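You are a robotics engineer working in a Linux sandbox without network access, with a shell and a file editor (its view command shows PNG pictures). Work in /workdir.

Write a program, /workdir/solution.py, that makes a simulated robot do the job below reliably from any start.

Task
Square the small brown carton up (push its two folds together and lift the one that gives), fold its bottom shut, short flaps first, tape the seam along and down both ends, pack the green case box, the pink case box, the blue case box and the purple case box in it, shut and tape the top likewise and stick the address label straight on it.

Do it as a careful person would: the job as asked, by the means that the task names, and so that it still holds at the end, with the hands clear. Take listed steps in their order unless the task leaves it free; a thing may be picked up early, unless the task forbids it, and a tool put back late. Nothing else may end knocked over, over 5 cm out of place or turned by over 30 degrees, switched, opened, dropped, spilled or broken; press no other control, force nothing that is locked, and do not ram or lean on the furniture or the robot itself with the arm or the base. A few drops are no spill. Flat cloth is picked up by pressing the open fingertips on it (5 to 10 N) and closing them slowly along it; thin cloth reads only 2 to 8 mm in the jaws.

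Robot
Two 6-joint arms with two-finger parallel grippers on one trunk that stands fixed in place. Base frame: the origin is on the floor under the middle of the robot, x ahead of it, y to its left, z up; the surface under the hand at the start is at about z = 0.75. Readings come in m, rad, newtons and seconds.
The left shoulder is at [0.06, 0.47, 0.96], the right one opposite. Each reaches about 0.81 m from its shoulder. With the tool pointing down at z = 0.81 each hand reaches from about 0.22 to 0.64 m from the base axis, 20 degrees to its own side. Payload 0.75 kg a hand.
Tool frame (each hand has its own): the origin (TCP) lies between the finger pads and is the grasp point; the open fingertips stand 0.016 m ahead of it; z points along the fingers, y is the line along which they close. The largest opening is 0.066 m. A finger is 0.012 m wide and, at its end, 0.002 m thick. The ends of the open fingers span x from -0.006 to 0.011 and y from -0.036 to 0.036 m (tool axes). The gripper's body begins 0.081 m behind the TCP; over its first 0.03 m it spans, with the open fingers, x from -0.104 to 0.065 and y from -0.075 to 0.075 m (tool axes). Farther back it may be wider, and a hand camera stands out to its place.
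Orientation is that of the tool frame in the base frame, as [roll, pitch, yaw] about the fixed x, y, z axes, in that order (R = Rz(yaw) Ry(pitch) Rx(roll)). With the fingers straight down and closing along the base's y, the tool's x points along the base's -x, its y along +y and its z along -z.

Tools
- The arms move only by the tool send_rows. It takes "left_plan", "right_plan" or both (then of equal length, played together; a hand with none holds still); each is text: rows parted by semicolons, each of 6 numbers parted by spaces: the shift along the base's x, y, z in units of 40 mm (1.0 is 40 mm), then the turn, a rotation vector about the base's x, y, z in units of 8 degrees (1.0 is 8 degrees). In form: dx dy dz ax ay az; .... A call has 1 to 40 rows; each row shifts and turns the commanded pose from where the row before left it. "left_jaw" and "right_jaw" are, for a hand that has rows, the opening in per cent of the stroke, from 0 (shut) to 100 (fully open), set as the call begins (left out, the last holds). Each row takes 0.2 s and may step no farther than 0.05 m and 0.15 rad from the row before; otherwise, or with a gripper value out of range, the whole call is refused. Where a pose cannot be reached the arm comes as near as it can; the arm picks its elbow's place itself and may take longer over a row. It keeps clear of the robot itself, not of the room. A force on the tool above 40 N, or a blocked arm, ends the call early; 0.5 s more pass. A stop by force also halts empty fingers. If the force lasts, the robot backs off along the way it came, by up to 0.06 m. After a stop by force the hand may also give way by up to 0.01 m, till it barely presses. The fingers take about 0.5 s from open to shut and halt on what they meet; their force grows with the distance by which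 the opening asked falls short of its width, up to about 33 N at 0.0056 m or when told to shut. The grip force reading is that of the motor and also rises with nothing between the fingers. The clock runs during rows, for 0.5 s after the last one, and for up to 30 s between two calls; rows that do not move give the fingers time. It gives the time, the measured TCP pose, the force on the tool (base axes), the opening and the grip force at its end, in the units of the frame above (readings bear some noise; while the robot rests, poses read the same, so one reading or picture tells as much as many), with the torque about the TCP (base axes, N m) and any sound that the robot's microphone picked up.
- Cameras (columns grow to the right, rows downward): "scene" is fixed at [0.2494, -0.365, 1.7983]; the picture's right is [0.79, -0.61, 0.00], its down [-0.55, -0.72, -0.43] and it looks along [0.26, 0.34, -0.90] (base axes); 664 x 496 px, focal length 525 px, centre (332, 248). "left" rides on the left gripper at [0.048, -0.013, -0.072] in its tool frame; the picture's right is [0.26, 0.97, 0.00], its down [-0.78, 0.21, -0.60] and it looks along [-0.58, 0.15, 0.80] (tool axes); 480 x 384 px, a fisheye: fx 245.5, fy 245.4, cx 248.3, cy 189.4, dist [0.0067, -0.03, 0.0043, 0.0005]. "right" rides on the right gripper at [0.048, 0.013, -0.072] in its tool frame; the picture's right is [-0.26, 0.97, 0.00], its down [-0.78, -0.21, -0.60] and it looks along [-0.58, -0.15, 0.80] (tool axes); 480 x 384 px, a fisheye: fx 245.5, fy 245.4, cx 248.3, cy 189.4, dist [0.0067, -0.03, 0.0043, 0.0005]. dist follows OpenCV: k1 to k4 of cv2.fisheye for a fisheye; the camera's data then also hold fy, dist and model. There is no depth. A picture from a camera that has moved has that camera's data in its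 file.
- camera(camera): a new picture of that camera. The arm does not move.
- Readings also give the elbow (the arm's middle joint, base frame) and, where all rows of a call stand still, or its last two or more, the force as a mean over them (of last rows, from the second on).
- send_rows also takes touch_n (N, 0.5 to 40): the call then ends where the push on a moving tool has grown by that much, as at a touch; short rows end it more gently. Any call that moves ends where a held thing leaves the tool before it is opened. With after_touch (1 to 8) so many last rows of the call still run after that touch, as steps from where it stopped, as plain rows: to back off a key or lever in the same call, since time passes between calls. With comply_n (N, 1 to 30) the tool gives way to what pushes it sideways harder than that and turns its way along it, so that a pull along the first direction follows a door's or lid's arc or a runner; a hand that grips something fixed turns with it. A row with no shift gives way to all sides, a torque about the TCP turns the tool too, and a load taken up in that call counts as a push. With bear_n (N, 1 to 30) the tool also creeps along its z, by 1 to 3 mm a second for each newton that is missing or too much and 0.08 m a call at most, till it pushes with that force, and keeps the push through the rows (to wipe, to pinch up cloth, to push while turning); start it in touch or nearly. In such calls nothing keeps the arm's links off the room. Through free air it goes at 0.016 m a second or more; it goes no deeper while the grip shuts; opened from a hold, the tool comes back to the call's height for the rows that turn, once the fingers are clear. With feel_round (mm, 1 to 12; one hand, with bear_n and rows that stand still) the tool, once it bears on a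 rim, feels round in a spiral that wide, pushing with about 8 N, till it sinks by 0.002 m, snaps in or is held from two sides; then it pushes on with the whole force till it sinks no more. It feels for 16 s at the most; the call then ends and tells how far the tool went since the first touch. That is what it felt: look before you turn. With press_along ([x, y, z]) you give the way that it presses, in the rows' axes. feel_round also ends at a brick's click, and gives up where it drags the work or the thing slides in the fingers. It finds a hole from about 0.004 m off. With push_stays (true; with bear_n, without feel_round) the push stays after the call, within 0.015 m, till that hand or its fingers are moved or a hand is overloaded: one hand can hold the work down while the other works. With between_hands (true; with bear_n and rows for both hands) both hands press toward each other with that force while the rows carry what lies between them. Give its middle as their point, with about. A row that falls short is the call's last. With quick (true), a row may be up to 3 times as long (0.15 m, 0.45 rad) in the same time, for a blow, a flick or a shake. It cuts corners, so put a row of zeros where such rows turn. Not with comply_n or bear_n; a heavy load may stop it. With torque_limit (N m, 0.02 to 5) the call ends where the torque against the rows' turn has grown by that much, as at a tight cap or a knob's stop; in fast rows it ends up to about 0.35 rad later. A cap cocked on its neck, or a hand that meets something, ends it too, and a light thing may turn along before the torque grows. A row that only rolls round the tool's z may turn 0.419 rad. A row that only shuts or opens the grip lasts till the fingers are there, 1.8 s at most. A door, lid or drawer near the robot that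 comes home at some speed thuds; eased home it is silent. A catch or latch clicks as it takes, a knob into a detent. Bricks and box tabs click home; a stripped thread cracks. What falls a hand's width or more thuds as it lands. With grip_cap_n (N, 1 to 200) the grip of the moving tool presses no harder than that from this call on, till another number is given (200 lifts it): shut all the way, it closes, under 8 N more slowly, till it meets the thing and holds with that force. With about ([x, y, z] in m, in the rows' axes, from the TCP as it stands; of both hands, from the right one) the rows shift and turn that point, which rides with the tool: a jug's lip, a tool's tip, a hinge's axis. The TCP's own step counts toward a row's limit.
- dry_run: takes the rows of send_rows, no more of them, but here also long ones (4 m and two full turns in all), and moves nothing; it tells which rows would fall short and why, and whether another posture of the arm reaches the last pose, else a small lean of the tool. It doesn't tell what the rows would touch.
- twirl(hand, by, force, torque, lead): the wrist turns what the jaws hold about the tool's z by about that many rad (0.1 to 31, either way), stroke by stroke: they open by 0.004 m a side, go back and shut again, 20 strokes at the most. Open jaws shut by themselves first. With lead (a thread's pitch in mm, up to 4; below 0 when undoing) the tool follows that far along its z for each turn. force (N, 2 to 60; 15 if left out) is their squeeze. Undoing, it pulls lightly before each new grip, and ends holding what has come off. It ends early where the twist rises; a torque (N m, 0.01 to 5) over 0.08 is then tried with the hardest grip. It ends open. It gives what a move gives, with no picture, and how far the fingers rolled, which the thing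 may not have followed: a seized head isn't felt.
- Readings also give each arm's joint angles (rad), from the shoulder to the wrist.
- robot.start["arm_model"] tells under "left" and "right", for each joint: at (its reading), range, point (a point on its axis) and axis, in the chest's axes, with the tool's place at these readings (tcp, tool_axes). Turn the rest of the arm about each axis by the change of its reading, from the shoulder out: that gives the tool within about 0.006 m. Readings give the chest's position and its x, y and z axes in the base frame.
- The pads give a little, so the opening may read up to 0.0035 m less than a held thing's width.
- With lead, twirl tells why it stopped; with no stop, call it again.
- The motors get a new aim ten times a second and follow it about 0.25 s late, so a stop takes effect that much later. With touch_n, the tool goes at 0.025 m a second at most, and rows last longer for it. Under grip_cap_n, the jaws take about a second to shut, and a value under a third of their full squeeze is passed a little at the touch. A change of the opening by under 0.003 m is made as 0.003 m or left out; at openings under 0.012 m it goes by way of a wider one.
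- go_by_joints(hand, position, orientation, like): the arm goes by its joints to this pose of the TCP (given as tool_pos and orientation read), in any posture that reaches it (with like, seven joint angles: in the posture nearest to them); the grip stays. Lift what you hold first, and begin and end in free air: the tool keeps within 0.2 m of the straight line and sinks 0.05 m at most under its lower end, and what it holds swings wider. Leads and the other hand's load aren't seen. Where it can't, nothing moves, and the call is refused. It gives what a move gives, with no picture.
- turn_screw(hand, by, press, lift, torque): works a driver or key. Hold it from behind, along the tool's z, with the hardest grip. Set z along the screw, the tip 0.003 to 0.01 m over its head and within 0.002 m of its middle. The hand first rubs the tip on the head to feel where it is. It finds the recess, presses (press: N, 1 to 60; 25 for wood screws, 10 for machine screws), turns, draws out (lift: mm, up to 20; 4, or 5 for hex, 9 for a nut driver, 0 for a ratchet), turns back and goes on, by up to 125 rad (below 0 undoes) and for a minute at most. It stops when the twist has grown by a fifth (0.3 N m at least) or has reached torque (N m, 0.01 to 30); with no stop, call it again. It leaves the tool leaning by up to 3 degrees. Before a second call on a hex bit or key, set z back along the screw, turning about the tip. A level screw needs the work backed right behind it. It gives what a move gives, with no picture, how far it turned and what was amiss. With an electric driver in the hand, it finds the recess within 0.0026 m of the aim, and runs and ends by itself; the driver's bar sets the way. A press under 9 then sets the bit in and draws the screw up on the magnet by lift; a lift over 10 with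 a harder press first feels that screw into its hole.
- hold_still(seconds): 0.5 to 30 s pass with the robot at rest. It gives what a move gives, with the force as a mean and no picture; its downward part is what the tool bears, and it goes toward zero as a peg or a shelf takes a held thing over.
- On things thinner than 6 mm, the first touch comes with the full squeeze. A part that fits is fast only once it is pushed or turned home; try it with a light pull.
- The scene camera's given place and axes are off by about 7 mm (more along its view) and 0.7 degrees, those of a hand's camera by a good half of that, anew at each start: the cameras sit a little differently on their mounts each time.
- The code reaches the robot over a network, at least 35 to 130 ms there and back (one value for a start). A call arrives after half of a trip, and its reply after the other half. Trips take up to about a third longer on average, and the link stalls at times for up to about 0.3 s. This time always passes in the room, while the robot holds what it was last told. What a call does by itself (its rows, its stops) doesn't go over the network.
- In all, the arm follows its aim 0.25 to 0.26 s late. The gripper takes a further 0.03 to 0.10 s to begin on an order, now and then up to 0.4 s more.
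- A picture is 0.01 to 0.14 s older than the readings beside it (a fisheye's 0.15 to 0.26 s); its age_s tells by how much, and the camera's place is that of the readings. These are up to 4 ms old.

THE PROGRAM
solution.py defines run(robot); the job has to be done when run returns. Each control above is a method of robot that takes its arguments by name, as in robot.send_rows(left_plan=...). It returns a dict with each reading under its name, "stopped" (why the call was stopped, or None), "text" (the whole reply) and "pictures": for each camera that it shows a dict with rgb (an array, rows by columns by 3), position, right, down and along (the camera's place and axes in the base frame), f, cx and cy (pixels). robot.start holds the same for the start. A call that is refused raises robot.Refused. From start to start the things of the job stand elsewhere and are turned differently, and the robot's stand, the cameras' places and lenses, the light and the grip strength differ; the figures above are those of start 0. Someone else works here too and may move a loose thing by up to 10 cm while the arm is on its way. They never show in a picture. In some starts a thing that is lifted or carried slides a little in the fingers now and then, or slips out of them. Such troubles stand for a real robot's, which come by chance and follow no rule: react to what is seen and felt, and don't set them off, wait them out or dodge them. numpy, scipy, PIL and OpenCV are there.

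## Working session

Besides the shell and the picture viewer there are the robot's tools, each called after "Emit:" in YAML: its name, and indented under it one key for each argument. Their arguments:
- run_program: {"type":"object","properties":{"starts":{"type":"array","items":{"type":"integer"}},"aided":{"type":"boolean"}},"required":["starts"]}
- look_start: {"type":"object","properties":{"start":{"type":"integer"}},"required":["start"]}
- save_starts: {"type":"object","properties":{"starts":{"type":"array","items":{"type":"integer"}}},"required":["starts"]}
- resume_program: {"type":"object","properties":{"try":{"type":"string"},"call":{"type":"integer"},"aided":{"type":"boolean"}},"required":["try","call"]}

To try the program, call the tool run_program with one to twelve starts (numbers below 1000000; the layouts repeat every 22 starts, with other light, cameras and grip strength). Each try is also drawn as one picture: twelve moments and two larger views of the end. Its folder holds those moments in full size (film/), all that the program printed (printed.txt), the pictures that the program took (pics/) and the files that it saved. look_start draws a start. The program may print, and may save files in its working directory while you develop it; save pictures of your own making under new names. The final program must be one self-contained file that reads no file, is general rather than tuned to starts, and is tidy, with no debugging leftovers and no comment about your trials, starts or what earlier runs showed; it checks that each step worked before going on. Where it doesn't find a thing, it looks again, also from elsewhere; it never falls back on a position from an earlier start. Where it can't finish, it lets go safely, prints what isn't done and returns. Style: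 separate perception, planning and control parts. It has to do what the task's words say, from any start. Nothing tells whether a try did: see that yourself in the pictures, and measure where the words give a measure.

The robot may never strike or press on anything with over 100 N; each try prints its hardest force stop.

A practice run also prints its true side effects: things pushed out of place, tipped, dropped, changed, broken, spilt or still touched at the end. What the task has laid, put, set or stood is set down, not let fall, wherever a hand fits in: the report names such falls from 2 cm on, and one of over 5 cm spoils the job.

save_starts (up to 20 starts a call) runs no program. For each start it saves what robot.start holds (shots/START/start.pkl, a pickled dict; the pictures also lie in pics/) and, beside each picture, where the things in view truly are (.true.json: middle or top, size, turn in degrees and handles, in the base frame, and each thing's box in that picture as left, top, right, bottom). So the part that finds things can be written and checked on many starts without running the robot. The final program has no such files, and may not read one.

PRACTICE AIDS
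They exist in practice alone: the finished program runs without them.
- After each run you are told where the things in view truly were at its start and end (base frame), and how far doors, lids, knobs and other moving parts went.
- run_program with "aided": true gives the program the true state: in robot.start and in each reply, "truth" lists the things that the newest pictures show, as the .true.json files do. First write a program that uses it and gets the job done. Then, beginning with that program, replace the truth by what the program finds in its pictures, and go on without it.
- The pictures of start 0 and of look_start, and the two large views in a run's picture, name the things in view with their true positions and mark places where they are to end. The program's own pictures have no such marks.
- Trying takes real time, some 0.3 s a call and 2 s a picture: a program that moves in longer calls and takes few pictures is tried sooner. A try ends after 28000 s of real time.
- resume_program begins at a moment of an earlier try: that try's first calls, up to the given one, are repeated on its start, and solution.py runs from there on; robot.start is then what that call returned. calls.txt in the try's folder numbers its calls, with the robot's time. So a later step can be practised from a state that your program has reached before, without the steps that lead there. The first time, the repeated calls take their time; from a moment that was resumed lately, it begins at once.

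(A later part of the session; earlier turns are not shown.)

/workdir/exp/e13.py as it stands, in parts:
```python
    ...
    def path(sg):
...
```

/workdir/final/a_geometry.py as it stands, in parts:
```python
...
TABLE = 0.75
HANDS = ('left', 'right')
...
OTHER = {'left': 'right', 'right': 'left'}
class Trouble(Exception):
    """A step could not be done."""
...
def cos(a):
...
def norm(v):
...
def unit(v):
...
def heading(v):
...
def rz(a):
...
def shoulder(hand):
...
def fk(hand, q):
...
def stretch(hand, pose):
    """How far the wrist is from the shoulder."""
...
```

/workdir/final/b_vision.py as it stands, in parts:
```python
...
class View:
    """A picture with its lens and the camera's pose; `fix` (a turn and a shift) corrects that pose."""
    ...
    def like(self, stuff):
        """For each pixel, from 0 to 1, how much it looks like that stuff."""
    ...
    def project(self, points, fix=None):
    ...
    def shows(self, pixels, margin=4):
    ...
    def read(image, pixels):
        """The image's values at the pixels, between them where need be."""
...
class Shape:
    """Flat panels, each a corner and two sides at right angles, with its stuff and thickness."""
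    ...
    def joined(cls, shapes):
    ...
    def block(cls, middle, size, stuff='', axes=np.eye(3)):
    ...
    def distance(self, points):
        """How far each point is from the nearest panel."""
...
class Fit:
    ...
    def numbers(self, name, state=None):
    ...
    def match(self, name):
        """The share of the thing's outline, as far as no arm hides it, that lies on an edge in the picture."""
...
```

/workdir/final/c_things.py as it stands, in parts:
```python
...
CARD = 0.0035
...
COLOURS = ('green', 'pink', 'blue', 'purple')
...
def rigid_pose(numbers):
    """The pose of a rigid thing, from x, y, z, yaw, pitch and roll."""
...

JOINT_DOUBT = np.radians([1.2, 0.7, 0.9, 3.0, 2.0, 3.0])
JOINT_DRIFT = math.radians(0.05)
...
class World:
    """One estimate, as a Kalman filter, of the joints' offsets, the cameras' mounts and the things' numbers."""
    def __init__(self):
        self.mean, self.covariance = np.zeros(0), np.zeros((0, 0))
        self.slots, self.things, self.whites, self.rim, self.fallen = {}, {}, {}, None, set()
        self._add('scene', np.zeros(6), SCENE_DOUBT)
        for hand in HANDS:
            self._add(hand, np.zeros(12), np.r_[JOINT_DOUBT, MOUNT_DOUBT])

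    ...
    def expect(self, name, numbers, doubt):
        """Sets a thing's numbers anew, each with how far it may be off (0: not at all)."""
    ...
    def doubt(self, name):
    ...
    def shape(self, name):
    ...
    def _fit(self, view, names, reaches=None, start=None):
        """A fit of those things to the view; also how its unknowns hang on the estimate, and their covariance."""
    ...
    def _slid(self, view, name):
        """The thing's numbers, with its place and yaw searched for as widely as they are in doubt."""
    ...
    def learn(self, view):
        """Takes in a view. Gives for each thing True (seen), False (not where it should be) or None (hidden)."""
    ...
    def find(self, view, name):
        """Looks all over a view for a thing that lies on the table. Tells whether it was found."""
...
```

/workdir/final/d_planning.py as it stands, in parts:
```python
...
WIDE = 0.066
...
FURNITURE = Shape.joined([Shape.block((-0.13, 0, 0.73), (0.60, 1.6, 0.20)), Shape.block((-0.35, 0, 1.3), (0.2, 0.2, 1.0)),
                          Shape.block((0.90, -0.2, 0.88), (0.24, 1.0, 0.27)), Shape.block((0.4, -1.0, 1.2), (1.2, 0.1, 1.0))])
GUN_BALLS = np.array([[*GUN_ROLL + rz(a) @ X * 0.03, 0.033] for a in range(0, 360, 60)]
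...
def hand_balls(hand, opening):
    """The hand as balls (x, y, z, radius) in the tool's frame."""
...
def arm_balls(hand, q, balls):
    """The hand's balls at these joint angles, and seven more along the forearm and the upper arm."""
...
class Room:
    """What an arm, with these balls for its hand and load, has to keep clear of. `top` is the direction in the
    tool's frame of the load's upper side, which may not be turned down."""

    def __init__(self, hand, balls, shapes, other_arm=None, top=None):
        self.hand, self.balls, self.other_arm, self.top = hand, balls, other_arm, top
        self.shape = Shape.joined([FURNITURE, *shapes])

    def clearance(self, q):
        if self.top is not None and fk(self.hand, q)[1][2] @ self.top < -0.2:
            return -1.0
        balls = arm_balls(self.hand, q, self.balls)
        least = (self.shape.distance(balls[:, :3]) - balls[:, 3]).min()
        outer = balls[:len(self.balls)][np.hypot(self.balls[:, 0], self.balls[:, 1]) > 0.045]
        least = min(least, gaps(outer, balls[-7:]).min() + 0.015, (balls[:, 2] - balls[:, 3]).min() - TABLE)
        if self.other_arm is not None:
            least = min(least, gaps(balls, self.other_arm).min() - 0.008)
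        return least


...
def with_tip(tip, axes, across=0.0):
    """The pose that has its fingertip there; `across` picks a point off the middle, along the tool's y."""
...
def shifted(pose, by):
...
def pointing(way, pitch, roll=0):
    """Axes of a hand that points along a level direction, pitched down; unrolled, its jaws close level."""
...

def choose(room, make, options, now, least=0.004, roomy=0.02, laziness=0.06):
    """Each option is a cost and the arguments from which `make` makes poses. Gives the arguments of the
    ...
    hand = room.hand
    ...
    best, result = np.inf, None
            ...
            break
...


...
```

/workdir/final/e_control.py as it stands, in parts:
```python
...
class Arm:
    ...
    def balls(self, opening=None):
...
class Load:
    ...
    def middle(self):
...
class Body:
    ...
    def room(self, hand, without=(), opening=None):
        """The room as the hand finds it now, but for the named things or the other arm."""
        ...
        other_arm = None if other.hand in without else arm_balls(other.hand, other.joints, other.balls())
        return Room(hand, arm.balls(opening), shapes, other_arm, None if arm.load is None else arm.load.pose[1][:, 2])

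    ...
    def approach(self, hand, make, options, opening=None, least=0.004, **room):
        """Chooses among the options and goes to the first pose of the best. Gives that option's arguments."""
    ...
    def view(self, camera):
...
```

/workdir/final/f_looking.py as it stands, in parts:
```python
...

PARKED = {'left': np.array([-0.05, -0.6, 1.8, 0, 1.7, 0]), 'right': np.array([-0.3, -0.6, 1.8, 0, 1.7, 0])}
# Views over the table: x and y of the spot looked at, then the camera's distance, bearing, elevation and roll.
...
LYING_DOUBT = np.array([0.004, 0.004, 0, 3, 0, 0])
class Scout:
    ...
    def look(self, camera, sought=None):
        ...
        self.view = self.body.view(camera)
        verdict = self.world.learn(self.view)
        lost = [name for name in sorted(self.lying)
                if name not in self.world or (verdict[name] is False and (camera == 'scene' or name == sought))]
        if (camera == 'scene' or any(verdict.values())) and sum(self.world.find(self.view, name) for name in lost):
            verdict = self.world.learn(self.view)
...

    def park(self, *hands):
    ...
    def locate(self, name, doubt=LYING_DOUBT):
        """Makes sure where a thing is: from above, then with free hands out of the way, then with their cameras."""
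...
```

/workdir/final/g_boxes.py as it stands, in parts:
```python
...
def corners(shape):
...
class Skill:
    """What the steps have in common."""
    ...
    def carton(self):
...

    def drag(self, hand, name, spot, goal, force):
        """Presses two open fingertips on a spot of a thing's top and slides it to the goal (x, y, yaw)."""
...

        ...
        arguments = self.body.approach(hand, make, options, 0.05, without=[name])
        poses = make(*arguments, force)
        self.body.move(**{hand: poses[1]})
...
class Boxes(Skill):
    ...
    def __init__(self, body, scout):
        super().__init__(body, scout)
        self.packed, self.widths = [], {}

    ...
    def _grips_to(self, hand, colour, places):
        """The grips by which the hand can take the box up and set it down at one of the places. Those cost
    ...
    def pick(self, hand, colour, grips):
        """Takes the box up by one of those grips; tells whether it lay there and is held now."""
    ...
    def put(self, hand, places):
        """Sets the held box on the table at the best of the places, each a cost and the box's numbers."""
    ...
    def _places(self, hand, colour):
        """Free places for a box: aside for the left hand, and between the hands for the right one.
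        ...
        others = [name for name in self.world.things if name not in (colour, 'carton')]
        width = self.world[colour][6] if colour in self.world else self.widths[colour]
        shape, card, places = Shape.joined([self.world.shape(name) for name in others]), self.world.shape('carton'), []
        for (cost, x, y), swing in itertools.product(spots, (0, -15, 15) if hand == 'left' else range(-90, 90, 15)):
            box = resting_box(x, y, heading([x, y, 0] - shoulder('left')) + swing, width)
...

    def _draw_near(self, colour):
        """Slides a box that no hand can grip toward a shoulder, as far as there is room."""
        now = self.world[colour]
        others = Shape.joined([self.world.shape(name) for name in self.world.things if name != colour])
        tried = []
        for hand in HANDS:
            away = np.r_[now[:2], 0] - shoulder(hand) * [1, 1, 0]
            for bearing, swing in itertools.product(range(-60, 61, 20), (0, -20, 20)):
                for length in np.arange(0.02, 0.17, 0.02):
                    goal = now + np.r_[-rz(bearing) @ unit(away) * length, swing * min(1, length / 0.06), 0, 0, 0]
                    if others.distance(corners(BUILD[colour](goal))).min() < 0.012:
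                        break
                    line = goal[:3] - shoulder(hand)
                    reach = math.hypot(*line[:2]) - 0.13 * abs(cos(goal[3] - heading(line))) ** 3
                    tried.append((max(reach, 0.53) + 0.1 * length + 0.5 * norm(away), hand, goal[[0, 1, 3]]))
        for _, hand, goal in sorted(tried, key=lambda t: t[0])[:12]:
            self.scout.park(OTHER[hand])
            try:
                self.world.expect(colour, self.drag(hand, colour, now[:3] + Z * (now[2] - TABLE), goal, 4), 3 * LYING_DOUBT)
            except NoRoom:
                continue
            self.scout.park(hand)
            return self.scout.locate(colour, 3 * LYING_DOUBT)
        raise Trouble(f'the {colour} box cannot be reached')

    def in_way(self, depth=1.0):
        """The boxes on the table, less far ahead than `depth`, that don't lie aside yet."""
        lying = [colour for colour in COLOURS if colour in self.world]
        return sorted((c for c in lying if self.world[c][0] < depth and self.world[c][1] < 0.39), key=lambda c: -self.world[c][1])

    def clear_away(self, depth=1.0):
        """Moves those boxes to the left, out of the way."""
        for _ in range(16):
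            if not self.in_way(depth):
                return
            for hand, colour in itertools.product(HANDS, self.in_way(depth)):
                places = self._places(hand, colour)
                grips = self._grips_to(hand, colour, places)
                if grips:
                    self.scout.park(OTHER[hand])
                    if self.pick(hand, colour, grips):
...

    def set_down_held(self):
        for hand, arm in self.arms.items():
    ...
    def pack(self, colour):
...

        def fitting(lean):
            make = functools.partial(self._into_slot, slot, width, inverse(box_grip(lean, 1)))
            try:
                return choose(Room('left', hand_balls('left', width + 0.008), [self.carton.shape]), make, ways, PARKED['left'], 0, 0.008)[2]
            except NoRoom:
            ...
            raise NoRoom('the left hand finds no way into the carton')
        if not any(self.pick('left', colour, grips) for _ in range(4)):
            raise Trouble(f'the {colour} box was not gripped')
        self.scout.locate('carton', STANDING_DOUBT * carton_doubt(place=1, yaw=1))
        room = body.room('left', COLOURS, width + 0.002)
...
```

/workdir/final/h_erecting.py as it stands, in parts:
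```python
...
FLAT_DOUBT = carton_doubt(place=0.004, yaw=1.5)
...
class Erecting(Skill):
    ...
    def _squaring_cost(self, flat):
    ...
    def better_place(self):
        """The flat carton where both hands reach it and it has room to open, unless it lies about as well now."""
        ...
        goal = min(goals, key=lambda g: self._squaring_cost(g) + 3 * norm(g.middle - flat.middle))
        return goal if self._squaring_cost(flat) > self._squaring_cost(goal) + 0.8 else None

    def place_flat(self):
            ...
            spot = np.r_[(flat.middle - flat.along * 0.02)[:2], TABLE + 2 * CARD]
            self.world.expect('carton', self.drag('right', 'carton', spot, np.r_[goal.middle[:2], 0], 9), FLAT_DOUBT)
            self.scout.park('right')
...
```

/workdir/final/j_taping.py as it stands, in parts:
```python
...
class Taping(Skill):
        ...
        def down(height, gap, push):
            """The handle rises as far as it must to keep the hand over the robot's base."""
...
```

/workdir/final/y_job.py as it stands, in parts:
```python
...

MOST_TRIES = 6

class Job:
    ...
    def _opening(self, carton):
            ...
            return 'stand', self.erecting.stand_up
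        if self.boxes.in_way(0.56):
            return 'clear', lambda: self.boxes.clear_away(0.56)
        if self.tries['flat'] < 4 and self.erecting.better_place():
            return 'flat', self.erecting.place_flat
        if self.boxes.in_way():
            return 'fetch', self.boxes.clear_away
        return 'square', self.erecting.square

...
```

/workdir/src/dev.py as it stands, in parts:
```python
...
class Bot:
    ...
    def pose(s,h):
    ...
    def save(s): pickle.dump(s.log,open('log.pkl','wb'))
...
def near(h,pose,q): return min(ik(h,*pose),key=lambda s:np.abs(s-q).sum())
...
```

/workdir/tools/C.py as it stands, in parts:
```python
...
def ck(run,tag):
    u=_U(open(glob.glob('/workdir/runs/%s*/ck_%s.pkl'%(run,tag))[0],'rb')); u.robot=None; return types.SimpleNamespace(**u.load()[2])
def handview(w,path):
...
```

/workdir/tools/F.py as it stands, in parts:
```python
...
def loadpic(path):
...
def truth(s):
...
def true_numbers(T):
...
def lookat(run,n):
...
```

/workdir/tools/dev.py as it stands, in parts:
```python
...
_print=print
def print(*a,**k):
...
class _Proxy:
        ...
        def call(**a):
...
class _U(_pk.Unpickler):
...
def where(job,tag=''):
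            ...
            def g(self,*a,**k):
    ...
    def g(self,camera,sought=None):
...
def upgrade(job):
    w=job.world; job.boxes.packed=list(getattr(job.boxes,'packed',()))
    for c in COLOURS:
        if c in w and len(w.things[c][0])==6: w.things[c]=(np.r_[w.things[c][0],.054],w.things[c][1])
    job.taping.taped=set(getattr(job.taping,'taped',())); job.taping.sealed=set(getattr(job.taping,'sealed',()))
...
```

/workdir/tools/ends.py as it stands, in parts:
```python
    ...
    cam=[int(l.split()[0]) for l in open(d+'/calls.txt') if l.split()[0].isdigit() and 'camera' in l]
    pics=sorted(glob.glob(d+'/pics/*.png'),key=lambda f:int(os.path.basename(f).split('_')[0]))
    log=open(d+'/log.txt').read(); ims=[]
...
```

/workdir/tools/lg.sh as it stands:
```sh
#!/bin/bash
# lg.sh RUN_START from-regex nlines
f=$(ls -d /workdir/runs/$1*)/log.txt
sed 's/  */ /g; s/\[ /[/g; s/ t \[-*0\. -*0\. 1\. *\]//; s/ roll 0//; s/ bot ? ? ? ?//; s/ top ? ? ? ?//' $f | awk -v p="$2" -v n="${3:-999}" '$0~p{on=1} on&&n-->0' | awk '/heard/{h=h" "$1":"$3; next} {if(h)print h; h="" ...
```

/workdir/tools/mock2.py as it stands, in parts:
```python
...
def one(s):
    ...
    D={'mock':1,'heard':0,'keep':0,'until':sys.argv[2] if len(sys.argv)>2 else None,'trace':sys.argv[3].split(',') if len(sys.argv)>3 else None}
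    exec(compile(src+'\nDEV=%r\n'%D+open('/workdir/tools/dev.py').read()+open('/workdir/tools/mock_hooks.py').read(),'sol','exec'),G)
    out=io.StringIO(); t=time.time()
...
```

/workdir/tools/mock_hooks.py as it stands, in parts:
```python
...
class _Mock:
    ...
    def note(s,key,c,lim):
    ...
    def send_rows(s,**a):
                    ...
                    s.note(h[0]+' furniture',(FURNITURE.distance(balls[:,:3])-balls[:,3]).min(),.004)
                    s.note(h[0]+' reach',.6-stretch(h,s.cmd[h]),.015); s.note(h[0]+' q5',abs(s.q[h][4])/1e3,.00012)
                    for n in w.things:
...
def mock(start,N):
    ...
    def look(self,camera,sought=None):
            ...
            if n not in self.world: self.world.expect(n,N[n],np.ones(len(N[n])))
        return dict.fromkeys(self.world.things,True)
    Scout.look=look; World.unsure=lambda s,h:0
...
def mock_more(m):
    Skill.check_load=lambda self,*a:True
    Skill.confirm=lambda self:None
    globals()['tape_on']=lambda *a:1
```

```bash
cd /workdir; tools/lg.sh 094_start7 "== clear" 14; tools/lg.sh 094_start7 "== bottom_tape" 8; tools/lg.sh 094_start9 "== flip" 6; python3 tools/lk.py 094_start9 3 0.9 428 432 440
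```

```text
== clear #83 t123
 est [427 -98 756] yaw -7.0 roll -90 sh -88.0 up [0 0 0 0]
 tru front [0.437, -0.018, 0.752] yaw -7.0 tilt 0 
== flat #96 t146
 est [427 -98 756] yaw -6.9 roll -90 sh -88.0 up [0 0 0 0]
 tru front [0.437, -0.018, 0.752] yaw -7.0 tilt 0 
== flat2 #108 t166
 est [426 -98 756] yaw -6.1 roll -90 sh -88.0 up [0 0 0 0]
 tru front [0.435, -0.018, 0.752] yaw -6.0 tilt 0 
== flat3 #118 t183
 est [426 -98 756] yaw -6.1 roll -90 sh -88.0 up [0 0 0 0]
 tru front [0.434, -0.018, 0.752] yaw -6.0 tilt 0 
== flat4 #128 t201
 est [426 -98 756] yaw -6.0 roll -90 sh -88.0 up [0 0 0 0]
== bottom_tape #375 t700
 #385 STOP stopped in row 27 (right hand): the force on the tool passed its limit at 40 N (the readin
 at #385 _send:1201 < move:1228 < travel:1287 < park:1349
 #385 |R tip 436 -640 1100 e(0 0 0) F(-2 1 1) g49.8
 est [434 -153 886] yaw 55.3 sh -2.6 up [90 90 90 90]
 tru front [0.381, -0.226, 0.886] yaw 55.0 tilt 90 
Trouble at "bottom back": stopped in row 27 (right hand): the force on the tool passed its limit at 40 N (the readings are from after the stop); the commanded pose is now
== bottom_back #386 t727
== flip #426 t801
 #428 look left gre!
 #432 look left gre!
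 est [397 51 804] yaw 1.5 sh 2.7 up [1 2 0 -1]
 tru [398 54 802] yaw 2.5 th [87.8] bot ? 90 90 ? top -0 -0 0 1
== green #455 t843
```

View /workdir/view/a.png

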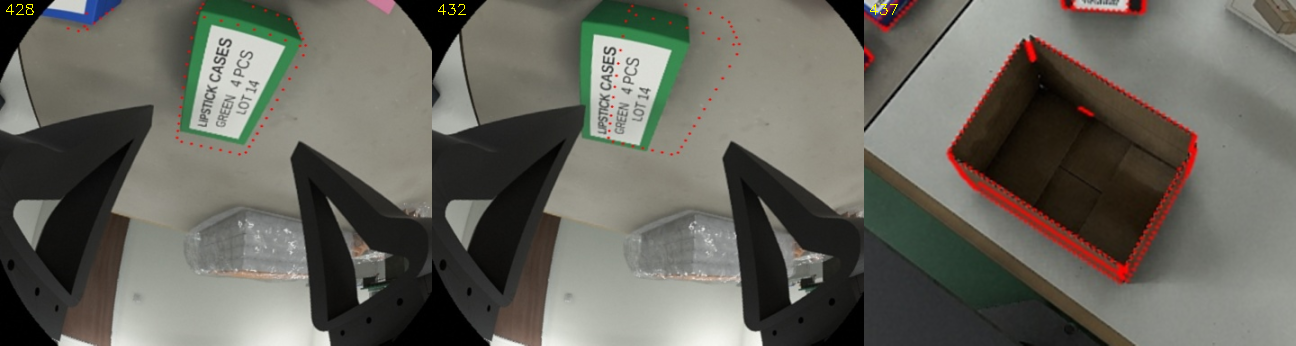

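```bash
cd /workdir && sed -n 427,450p runs/094_start9/calls.txt | awk '{printf "%s:%s ",$1,$4}'; ls runs/094_start9/look4[23]*.pkl; cat > /tmp/t.py <<'E'
exec(open('/workdir/tools/F.py').read())
for n in (425,428,429,432,433):
    try: w,v,rd=lookat('094_start9',n)
    except FileNotFoundError: continue
    print(n,v.camera,w['green'],w.doubt('green'))
    if v.camera=='left':
        px=v.project(w['green'][None,:3]+[[0,0,.019]]); print(px)
        f=w._fit(v,['green'],start={'green':w._slid(v,'green')})[0]; print(f.match('green'),f.agreed,f.numbers('green'),f.state[:6])
        m=v.like('green'); print(m[20:40,240:300].mean(), np.median(v.hue[20:40,240:300].reshape(-1,2),0),np.median(v.light[20:40,240:300]),v.white)
E
python3 /tmp/t.py
```

```text
427:send_rows 428:camera 429:camera 430:send_rows 431:send_rows 432:camera 433:camera 434:send_rows 435:send_rows 436:camera 437:camera 438:send_rows 439:send_rows 440:send_rows 441:send_rows 442:send_rows 443:send_rows 444:send_rows 445:camera 446:send_rows 447:send_rows 448:camera 449:camera 450:send_rows runs/094_start9/look425.pkl
runs/094_start9/look428.pkl
runs/094_start9/look429.pkl
runs/094_start9/look432.pkl
runs/094_start9/look433.pkl
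runs/094_start9/look436.pkl
runs/094_start9/look437.pkl
425 scene [ 0.5418  0.5574  0.769  10.5558  0.      0.      0.054 ] [0.0012 0.0009 0.     0.2898 0.     0.     0.    ]
428 left [ 0.5418  0.5574  0.769  10.5558  0.      0.      0.054 ] [0.004 0.004 0.    3.    0.    0.    0.   ]
[[251.1187 112.3965]]
0.40476190476190477 {'green': 17} [ 0.5406  0.5586  0.769  10.307   0.      0.      0.054 ] [-0.0002 -0.0004 -0.0004  0.0003 -0.0003  0.0001]
0.7695976 [-0.8514 -0.4902] 0.56648016 [-0.0166 -0.0361]
429 scene [ 0.5642  0.5253  0.769  11.226   0.      0.      0.054 ] [0.0014 0.0013 0.     1.5809 0.     0.     0.    ]
432 left [ 0.5642  0.5253  0.769  11.226   0.      0.      0.054 ] [0.004 0.004 0.    3.    0.    0.    0.   ]
[[251.7932 113.0209]]
0.08333333333333333 {'green': 4} [ 0.5699  0.5262  0.769  11.8924  0.      0.      0.054 ] [-0.0003  0.0027  0.0002 -0.0013 -0.0002 -0.0003]
0.75072914 [-0.8222 -0.4638] 0.33924216 [-0.0166 -0.0361]
433 scene [ 0.577   0.5071  0.769  11.3566  0.      0.      0.054 ] [0.0014 0.0013 0.     1.461  0.     0.     0.    ]
```

```bash
cd /workdir; cat > /tmp/t.py <<'E'
exec(open('/workdir/tools/C.py').read())
j=ck('094_start7','flat'); e=j.erecting; g=e.better_place(); print(e.carton.numbers[:4],g.numbers[:4],e._squaring_cost(e.carton),e._squaring_cost(g),j.world['gun'])
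def ap(hand,make,options,opening=None,least=.004,**room):
    a,q,c=choose(j.body.room(hand,opening=opening,**room),make,options,j.body.arms[hand].goal,least); print(a,q); raise SystemExit
j.body.approach=ap; flat=e.carton
e.drag('right','carton',np.r_[(flat.middle - flat.along * 0.02)[:2], TABLE + 2 * CARD],np.r_[g.middle[:2],0],9)
E
python3 /tmp/t.py; python3 tools/lk.py 094_start7 2 1.2 107 389; sed -n 380,388p runs/094_start7/calls.txt
```

```text
[ 0.427 -0.098  0.    -6.964] [ 0.42 -0.1   0.    0.  ] 3.460597311212636 1.2500000000000033 [ 0.646 -0.434  0.779  5.721  0.     0.   ]
[45, 88, 0] [ 0.768  0.681  1.385  0.001  1.041 -0.018]
380 714.4 s send_rows
381 716.0 s send_rows
382 718.4 s send_rows
383 719.5 s send_rows
384 721.3 s send_rows
385 727.2 s send_rows
386 727.2 s camera
387 728.9 s send_rows
388 730.5 s send_rows
```

View /workdir/view/a.png

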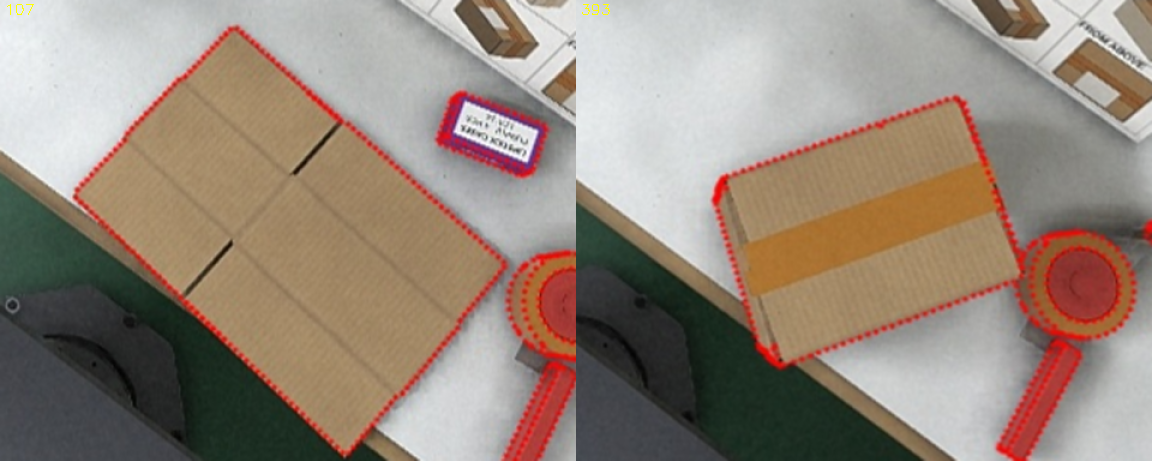

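```bash
cd /workdir && cat > /tmp/t.py <<'E'
exec(open('/workdir/tools/C.py').read())
j=ck('094_start7','bottom_back'); a=j.body.arms['right']; print('stop',a.joints,stretch('right',a.pose)); g=j.taping.gripped_at; print('grip',g,stretch('right',fk('right',g)))
j=ck('094_start7','top_back'); a=j.body.arms['right']; print('stop',a.joints,stretch('right',a.pose)); 
for s in (4,8,9): j=ck('094_start%d'%s,'top_back'); g=j.taping.gripped_at; print('grip',g,stretch('right',fk('right',g)))
E
python3 /tmp/t.py
```

```text
stop [ 0.027 -0.215  2.079 -1.301  1.044 -0.111] 0.35711092161232094
grip [ 0.17   0.433  2.394 -2.934  0.405 -0.098] 0.27573578415566674
stop [ 0.032 -0.221  2.076 -1.276  1.06  -0.091] 0.35783546206783734
grip [-0.816  0.465  2.303  1.762  0.555  0.578] 0.30013263599933715
grip [-0.09   0.375  2.589  2.823  0.545  0.085] 0.22189999728496285
grip [-0.09   0.367  2.621  2.872  0.567  0.062] 0.2129897055837157
```

```bash
cd /workdir && cat > tools/pc.py <<'E'
"""pc.py RUN cols scale call... : pictures nearest to those call numbers -> view/a.png"""
import sys,glob,os,cv2,numpy as np
d=glob.glob('/workdir/runs/%s*'%sys.argv[1])[0]; cols=int(sys.argv[2]); sc=float(sys.argv[3])
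cam=[int(l.split()[0]) for l in open(d+'/calls.txt') if l.split()[0].isdigit() and 'camera' in l]
pics=sorted([f for f in glob.glob(d+'/pics/*.png') if not os.path.basename(f).startswith('000')],key=lambda f:int(os.path.basename(f).split('_')[0]))
cam=cam[-len(pics):]; ims=[]
for n in sys.argv[4:]:
    k=int(np.argmin(np.abs(np.array(cam)-int(n)))); im=cv2.resize(cv2.imread(pics[k]),None,fx=sc,fy=sc,interpolation=cv2.INTER_AREA if sc<1 else cv2.INTER_CUBIC); cv2.putText(im,str(cam[k]),(4,14),0,.5,(0,0,255),1); ims.append(im)
h=max(i.shape[0] for i in ims); w=max(i.shape[1] for i in ims); ims=[np.pad(i,((0,h-i.shape[0]),(0,w-i.shape[1]),(0,0))) for i in ims]
ims+=[ims[0]*0]*(-len(ims)%cols); cv2.imwrite('/workdir/view/a.png',np.vstack([np.hstack(ims[i:i+cols]) for i in range(0,len(ims),cols)]))
E
python3 tools/pc.py 094_start7 2 1 386 356
```

```text
(no output)
```

View /workdir/view/a.png

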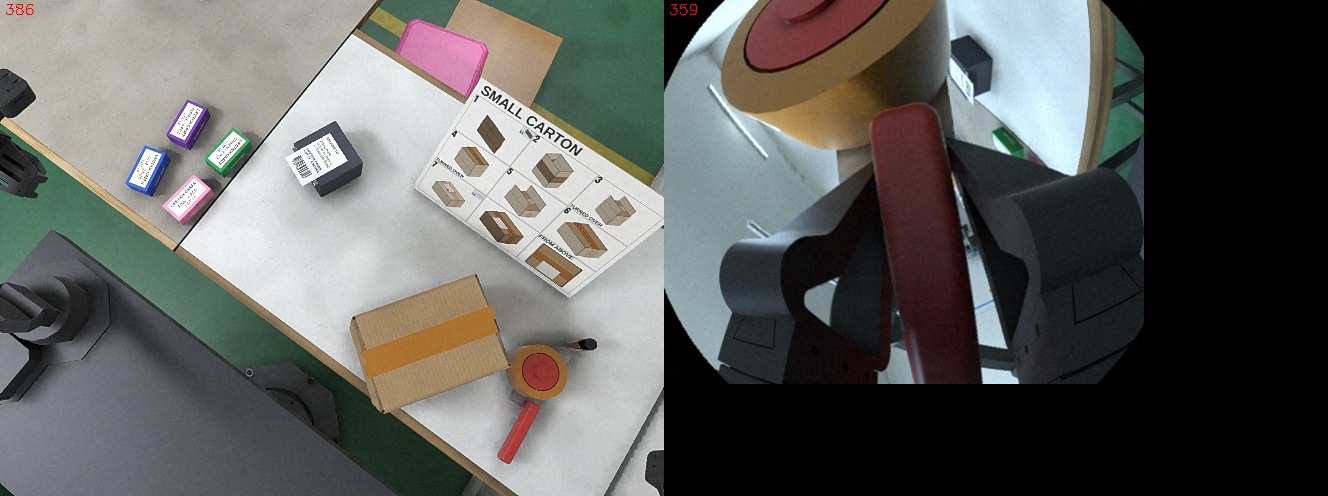

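```bash
cd /workdir && cat > /tmp/t.py <<'E'
exec(open('/workdir/tools/F.py').read())
ims=[]
for s in range(22):
    w=World(); v=w.view('scene',loadpic('/workdir/shots/%d/pics/000_scene.png'%s)); N=true_numbers(truth(s))
    xs=np.arange(.9,.2,-.005); ys=np.arange(-.3,-1.15,-.004); g=np.stack(np.broadcast_arrays(xs[:,None],ys[None],TABLE),-1)
    px=v.project(g); im=(View.read(v.rgb.astype(np.float32),px)*v.shows(px,0)[...,None]).astype(np.uint8).copy()
    for y in (-.6,-.7,-.8,-.9,-1.): k=int((-.3-y)/.004); cv2.line(im,(k,125),(k,140),(255,0,0))
    cv2.putText(im,'%d g%.2f'%(s,N['gun'][1] if 'gun' in N else 0),(2,12),0,.45,(255,0,255),1); ims.append(im)
ims+=[ims[0]*0]*2
Image.fromarray(np.vstack([np.hstack(ims[i:i+6]) for i in range(0,24,6)])).save('/workdir/view/a.png')
E
python3 /tmp/t.py
```

```text
(no output)
```

View /workdir/view/a.png

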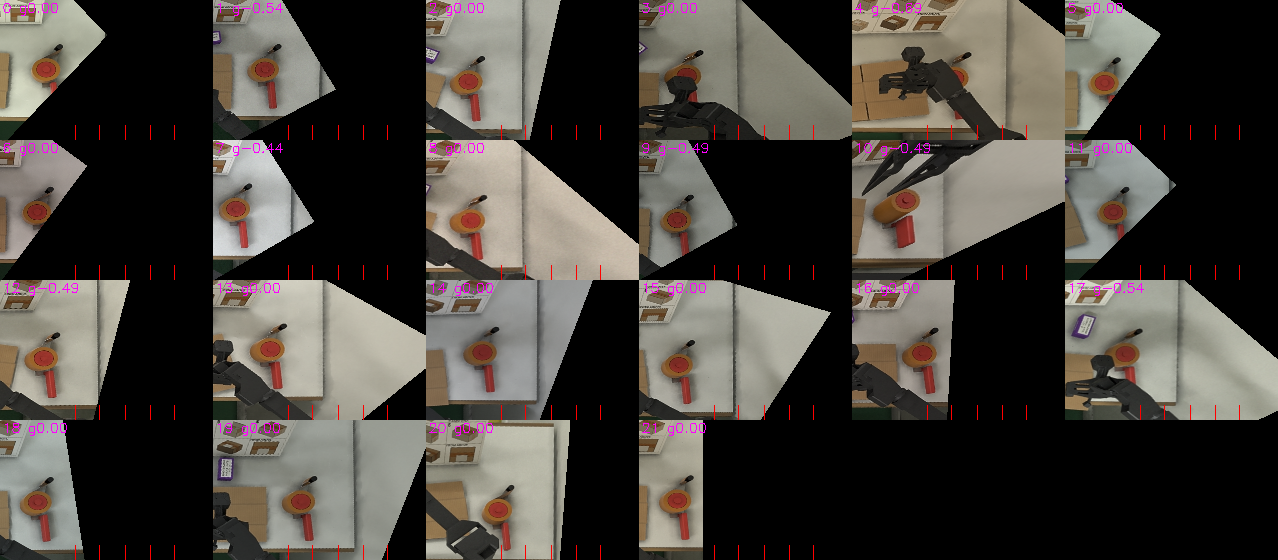

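```bash
cd /workdir; cat > /tmp/t.py <<'E'
exec(open('/workdir/tools/F.py').read())
o=[]
for s in range(40):
    w=World(); v=w.view('scene',loadpic('/workdir/shots/%d/pics/000_scene.png'%s))
    if not w.find(v,'gun'): o.append('%d:-'%s); continue
    g=w['gun']; xs=np.arange(.33,.75,.005); ys=g[1]-np.arange(.09,.3,.002); G=np.stack(np.broadcast_arrays(xs[:,None],ys[None],TABLE),-1)
    px=v.project(G); L=np.where(v.shows(px,2)&(v.read(v.like('dark'),px)<.5),v.read(v.light,px),np.nan); ok=np.isfinite(L).sum(0)>8
    d=np.nanmedian(np.c_[L[:,4:]-L[:,:-4]],0); d[~ok[4:]]=0; k=np.nanargmin(d)
    o.append('%d: g%.2f %s'%(s,g[1],'%.3f'%(ys[k+2]-g[1]) if d[k]<-.05 else '?'))
print(' | '.join(o))
for h in HANDS:
    b=arm_balls(h,PARKED[h],hand_balls(h,WIDE)); print(h,(b[:,:3]-b[:,3:]).min(0),(b[:,:3]+b[:,3:]).max(0))
E
python3 -W ignore /tmp/t.py
```

```text
0: g-0.53 ? | 1: g-0.54 -0.180 | 2: g-0.50 -0.180 | 3: g-0.51 -0.182 | 4: g-0.72 -0.198 | 5: g-0.50 ? | 6: g-0.49 ? | 7: g-0.43 -0.180 | 8: g-0.50 -0.182 | 9: g-0.49 -0.174 | 10: g-0.48 -0.184 | 11: g-0.54 -0.172 | 12: g-0.47 -0.220 | 13: g-0.55 -0.184 | 14: g-0.56 -0.184 | 15: g-0.49 -0.178 | 16: g-0.60 ? | 17: g-0.53 -0.214 | 18: g-0.49 ? | 19: g-0.68 -0.178 | 20: g-0.60 -0.210 | 21: g-0.49 ? | 22:- | 23: g-0.55 -0.182 | 24: g-0.47 -0.220 | 25: g-0.49 -0.180 | 26: g-0.68 -0.174 | 27: g-0.52 -0.180 | 28: g-0.50 -0.178 | 29: g-0.44 ? | 30: g-0.50 -0.186 | 31:- | 32:- | 33: g-0.54 ? | 34: g-0.48 -0.176 | 35: g-0.57 -0.182 | 36: g-0.53 -0.178 | 37: g-0.49 ? | 38: g-0.60 -0.194 | 39: g-0.51 ?
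left [-0.1097  0.4029  1.0226] [0.347  0.5558 1.3862]
right [-0.1045 -0.6015  1.0226] [ 0.3376 -0.3846  1.3862]
```

```bash
cd /workdir && grep -l "held thing left" runs/0[5-9]*/log.txt runs/0[0-9]*/printed.txt | while read f; do echo $f $(grep "held thing left" $f | cut -c1-50 | tr -s ' ' | head -4); done | cut -c1-220; grep -l thud runs/*/log.txt runs/*/printed.txt | tr '\n' ' '
```

```text
runs/083_start0/log.txt #64 STOP stopped in row 5 (left hand): the held Trouble at "clear": stopped in row 5 (left hand):
runs/083_start3/log.txt #99 STOP stopped in row 5 (right hand): the held Trouble at "fetch": stopped in row 5 (right hand): #131 STOP stopped in row 5 (right hand): the hel Trouble at "fetch": stopped in row 5 (right han
runs/086_start0/log.txt #433 STOP stopped in row 8 (right hand): the hel FAILED bottom tape #434 Halt('stopped in row 8 (ri
runs/094_start7/log.txt #613 STOP stopped in row 2 (left hand): the held
runs/094_start9/log.txt #636 STOP stopped in row 5 (right hand): the hel
runs/034_start1/printed.txt STOP stopped in row 3 (right hand): the held thi
runs/036_start1/printed.txt STOP stopped in row 34 (right hand): the held th
runs/038_start1/printed.txt STOP stopped in row 3 (right hand): the held thi STOP stopped in row 3 (right hand): the held thi
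runs/041_start1/printed.txt STOP stopped in row 26 (right hand): the held th
runs/079_start1/printed.txt #695 STOP stopped in row 4 (right hand): the hel FAILED t slide #695 Halt('stopped in row 4 (right
runs/080_start1/printed.txt #695 STOP stopped in row 4 (right hand): the hel #697 STOP stopped in row 5 (right hand): the hel
runs/083_start0/printed.txt Trouble at "clear": stopped in row 5 (left hand):
runs/083_start3/printed.txt Trouble at "fetch": stopped in row 5 (right hand): Trouble at "fetch": stopped in row 5 (right hand):
runs/086_start0/printed.txt FAILED bottom tape #434 Halt('stopped in row 8 (ri
runs/083_start3/log.txt runs/068_start1/printed.txt 
```

```bash
cd /workdir && cp -r final /tmp/final_094 && python3 - <<'E'
import sys; sys.path.insert(0,'tools'); from ed import *
# ---- wall
sub('d',"""                          Shape.block((0.90, -0.2, 0.88), (0.24, 1.0, 0.27)), Shape.block((0.4, -1.0, 1.2), (1.2, 0.1, 1.0))])""",
"""                          Shape.block((0.90, -0.2, 0.88), (0.24, 1.0, 0.27))])""")
sub('d',"def __init__(self, hand, balls, shapes, other_arm=None, top=None):\n        self.hand, self.balls, self.other_arm, self.top = hand, balls, other_arm, top",
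"def __init__(self, hand, balls, shapes, wall, other_arm=None, top=None):\n        self.hand, self.balls, self.wall, self.other_arm, self.top = hand, balls, wall, other_arm, top")
sub('d',"(balls[:, 2] - balls[:, 3]).min() - TABLE)","(balls[:, 1:3] - balls[:, 3:] - [self.wall, TABLE]).min())")
sub('d','''"""What an arm, with these balls for its hand and load, has to keep clear of. `top` is the direction in the
    tool's frame of the load's upper side, which may not be turned down."""''','''"""What an arm, with these balls for its hand and load, has to keep clear of. `wall` is the least y that is free.
    `top` is the direction in the tool's frame of the load's upper side, which may not be turned down."""''')
sub('e',"return Room(hand, arm.balls(opening), shapes, other_arm, None if arm.load is None else arm.load.pose[1][:, 2])",
"top = None if arm.load is None else arm.load.pose[1][:, 2]\n        return Room(hand, arm.balls(opening), shapes, self.world.wall, other_arm, top)")
sub('c',"self.slots, self.things, self.whites, self.rim, self.fallen = {}, {}, {}, None, set()","self.slots, self.things, self.whites, self.rim, self.fallen, self.wall = {}, {}, {}, None, set(), NEAREST_WALL")
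sub('c',"JOINT_DOUBT = np","# A wall stands to the right, no nearer than this, and at least so far beyond the tape gun.\nNEAREST_WALL, WALL_BEYOND_GUN = -0.61, 0.18\nJOINT_DOUBT = np")
sub('f',"'right': np.array([-0.3, -0.6","'right': np.array([-0.15, -0.6")
sub('f',"            verdict = self.world.learn(self.view)\n        return verdict","""            verdict = self.world.learn(self.view)
        if verdict.get('gun') and not self.surveyed:
            self.world.wall = self.world['gun'][1] - WALL_BEYOND_GUN
        return verdict""")
sub('g',"Room('left', hand_balls('left', width + 0.008), [self.carton.shape]), make","room, make")
sub('g',"        def fitting(lean):","        room = Room('left', hand_balls('left', width + 0.008), [self.carton.shape], self.world.wall)\n\n        def fitting(lean):")
sub('g',"        width = self.world[colour][6]\n\n        room =","        width = self.world[colour][6]\n        room =")
# ---- drag
cut('g',"    def drag(self","        poses = make(*arguments, force)",'''    def drag(self, hand, name, spot, goal, force, opening):
        """Presses the fingertips on a spot of a thing's top and slides it to the goal (x, y, yaw). They grip the
        better, the steeper they stand."""
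        now = self.world[name]
        middle, swing = np.r_[now[:2], 0], goal[2] - now[3]

        def make(bearing, pitch, roll, push=0):
            axes = pointing(rz(bearing) @ X, pitch, roll)
            path = [with_tip(middle + share * np.r_[goal[:2] - now[:2], 0] + rz(share * swing) @ (spot - middle),
                             rz(share * swing) @ axes) for share in (0, 0.5, 1)]
            way = np.r_[unit(goal[:2] - now[:2]) * 0.3, -1]
            on = [(*shifted(pose, Z * (0.004 + 0.005 * cos(pitch))), push * (way if k else -Z)) for k, pose in enumerate(path)]
            return [shifted(path[0], Z * 0.04), shifted(path[0], Z * 0.015), *on, shifted(path[-1], Z * 0.04)]

        options = [((90 - pitch) / 15, bearing, pitch, roll) for bearing in range(-90, 91, 15)
                   for pitch in (88, 78, 68, 60, 53, 46) for roll in (0, 180)]
        arguments = self.body.approach(hand, make, options, opening, without=[name])
''')
sub('h',"np.r_[goal.middle[:2], 0], 9), FLAT_DOUBT)","np.r_[goal.middle[:2], 0], 9, 0.05), FLAT_DOUBT)")
sub('h',"        return goal if self._squaring_cost(flat) > self._squaring_cost(goal) + 0.8 else None",
"        return goal if self._squaring_cost(flat) > self._squaring_cost(goal) + 0.8 and norm(goal.middle - flat.middle) > 0.01 else None")
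cut('g',"    def _draw_near(","    def set_down_held",'''    def _draw_near(self, colour):
        """Slides a box that no hand can grip toward a shoulder and away from other things, as far as there is room."""
        now, tried = self.world[colour], []
        others = Shape.joined([self.world.shape(name) for name in self.world.things if name != colour])
        points, axes = corners(self.world.shape(colour)), rigid_pose(now)[1]
        for hand, bearing in itertools.product(HANDS, range(-100, 101, 20)):
            away = (now[:3] - shoulder(hand)) * [1, 1, 0]
            way = -rz(bearing) @ unit(away)
            spot = now[:3] + Z * (now[2] - TABLE) + axes[:, 0] * 0.025 * (way @ axes[:, 0])
            for length in np.arange(0.02, 0.17, 0.02):
                gap, line = others.distance(points + way * length).min(), away + way * length
                if gap < min(0.012, others.distance(points).min()) or now[0] + way[0] * length < 0.35:
                    break
                reach = norm(line) - 0.1 * abs(cos(now[3] - heading(line))) ** 3
                cost = max(reach, 0.53) + 0.1 * length + 0.5 * norm(away) + max(0, 0.05 - gap)
                tried.append((cost, hand, spot, np.r_[(now[:3] + way * length)[:2], now[3]]))
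        self.scout.park(*HANDS)
        for _, hand, spot, goal in sorted(tried, key=lambda t: t[0])[:30]:
            with contextlib.suppress(NoRoom):
                self.world.expect(colour, self.drag(hand, colour, spot, goal, 5, 0), 3 * LYING_DOUBT)
                self.scout.park(hand)
                return self.scout.locate(colour, 3 * LYING_DOUBT)
        raise Trouble(f'the {colour} box cannot be reached')

    def in_way(self, depth=1.0):
        """The boxes on the table, less far ahead than `depth`, that don't lie ready at the left side yet."""
        boxes = {colour: self.world[colour] for colour in COLOURS if colour in self.world}
        return sorted((colour for colour, box in boxes.items() if box[0] < depth and (box[1] < 0.39 or box[4] or colour in self.awkward)),
                      key=lambda colour: -boxes[colour][1])

    def clear_away(self, colours):
        """Brings one of those boxes a stage nearer to its place at the left side."""
        for hand, colour in itertools.product(HANDS, colours):
            places = self._places(hand, colour)
            grips = self._grips_to(hand, colour, places)
            if grips:
                self.scout.park(OTHER[hand])
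                if self.pick(hand, colour, grips):
                    self.put(hand, places)
                    self.awkward.discard(colour)
                    self.scout.look('scene')
                return
        self._draw_near(colours[0])

''')
sub('g',"self.packed, self.widths = [], {}","self.packed, self.widths, self.awkward = [], {}, set()")
sub('g',"""        if not any(self.pick('left', colour, grips) for _ in range(4)):
            raise Trouble(f'the {colour} box was not gripped')
""","""        try:
            if not self.pick('left', colour, grips):
                return
        except NoRoom:
            return self.awkward.add(colour)
""")
sub('y',"""        if self.boxes.in_way(0.56):
            return 'clear', lambda: self.boxes.clear_away(0.56)
""","""        if near := self.boxes.in_way(0.56):
            return 'clear ' + near[0], lambda: self.boxes.clear_away(near)
""")
sub('y',"""        if self.boxes.in_way():
            return 'fetch', self.boxes.clear_away
        return 'square'""","""        if far := self.boxes.in_way():
            return 'clear ' + far[0], lambda: self.boxes.clear_away(far)
        return 'square'""")
sub('y',"""        if self.boxes.in_way():
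            return 'fetch', self.boxes.clear_away
""","""        if astray := self.boxes.in_way():
            return 'clear ' + astray[0], lambda: self.boxes.clear_away(astray)
""")
sub('y',"MOST_TRIES = 6","MOST_TRIES = 10")
sub('tools/mock_hooks.py',"    Skill.confirm=lambda self:None","    Skill.confirm=lambda self:None\n    globals()['print']=lambda *a:a[0]=='tape' or _print(*a)")
sub('tools/mock_hooks.py',"        return dict.fromkeys(self.world.things,True)","        if not self.surveyed: self.world.wall=self.world['gun'][1]-WALL_BEYOND_GUN\n        return dict.fromkeys(self.world.things,True)")
sub('tools/mock_hooks.py',"                    s.note(h[0]+' reach'","                    s.note(h[0]+' wall',(balls[:,1]-balls[:,3]).min()-w.wall,.004)\n                    s.note(h[0]+' reach'")
sub('tools/dev.py',"    for c in COLOURS:\n        if c in w and len","    if w.wall==NEAREST_WALL: w.wall=(w['gun'] if 'gun' in w else job.taping.gun_place)[1]-WALL_BEYOND_GUN\n    for c in COLOURS:\n        if c in w and len")
sub('tools/C.py',"    u=_U(open(glob.glob('/workdir/runs/%s*/ck_%s.pkl'%(run,tag))[0],'rb')); u.robot=None; return types.SimpleNamespace(**u.load()[2])",
"    u=_U(open(glob.glob('/workdir/runs/%s*/ck_%s.pkl'%(run,tag))[0],'rb')); u.robot=None; j=types.SimpleNamespace(**u.load()[2]); j.world.__dict__.setdefault('wall',-.65); return j")
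E
time python3 tools/mock2.py 0-21 2>&1 | tail -30
```

```text
121 84 126 119 126 126 126 84 118 92 118 120 120 181 120 85 85 84 92 135 130 128  0 (18s)  long_flaps:2102 r reach -2.4; long_flaps:2104 r reach 2.6; take:2372 l feeder -1.8; take:2375 l feeder -20.0
 1 (20s)  pack:1737 l reach 14.1
 5 (17s)  put:1625 l green -1.3
17 (28s)  pick:1612 r reach 13.7
19 (28s)  long_flaps:2102 r reach 10.9
20 (32s)  long_flaps:2102 r reach -2.4; stick:2392 l q5 0.1; stick:2397 l q5 0.1; stick:2399 l q5 0.1
real	4m9.789s
user	8m4.556s
sys	0m0.249s
```

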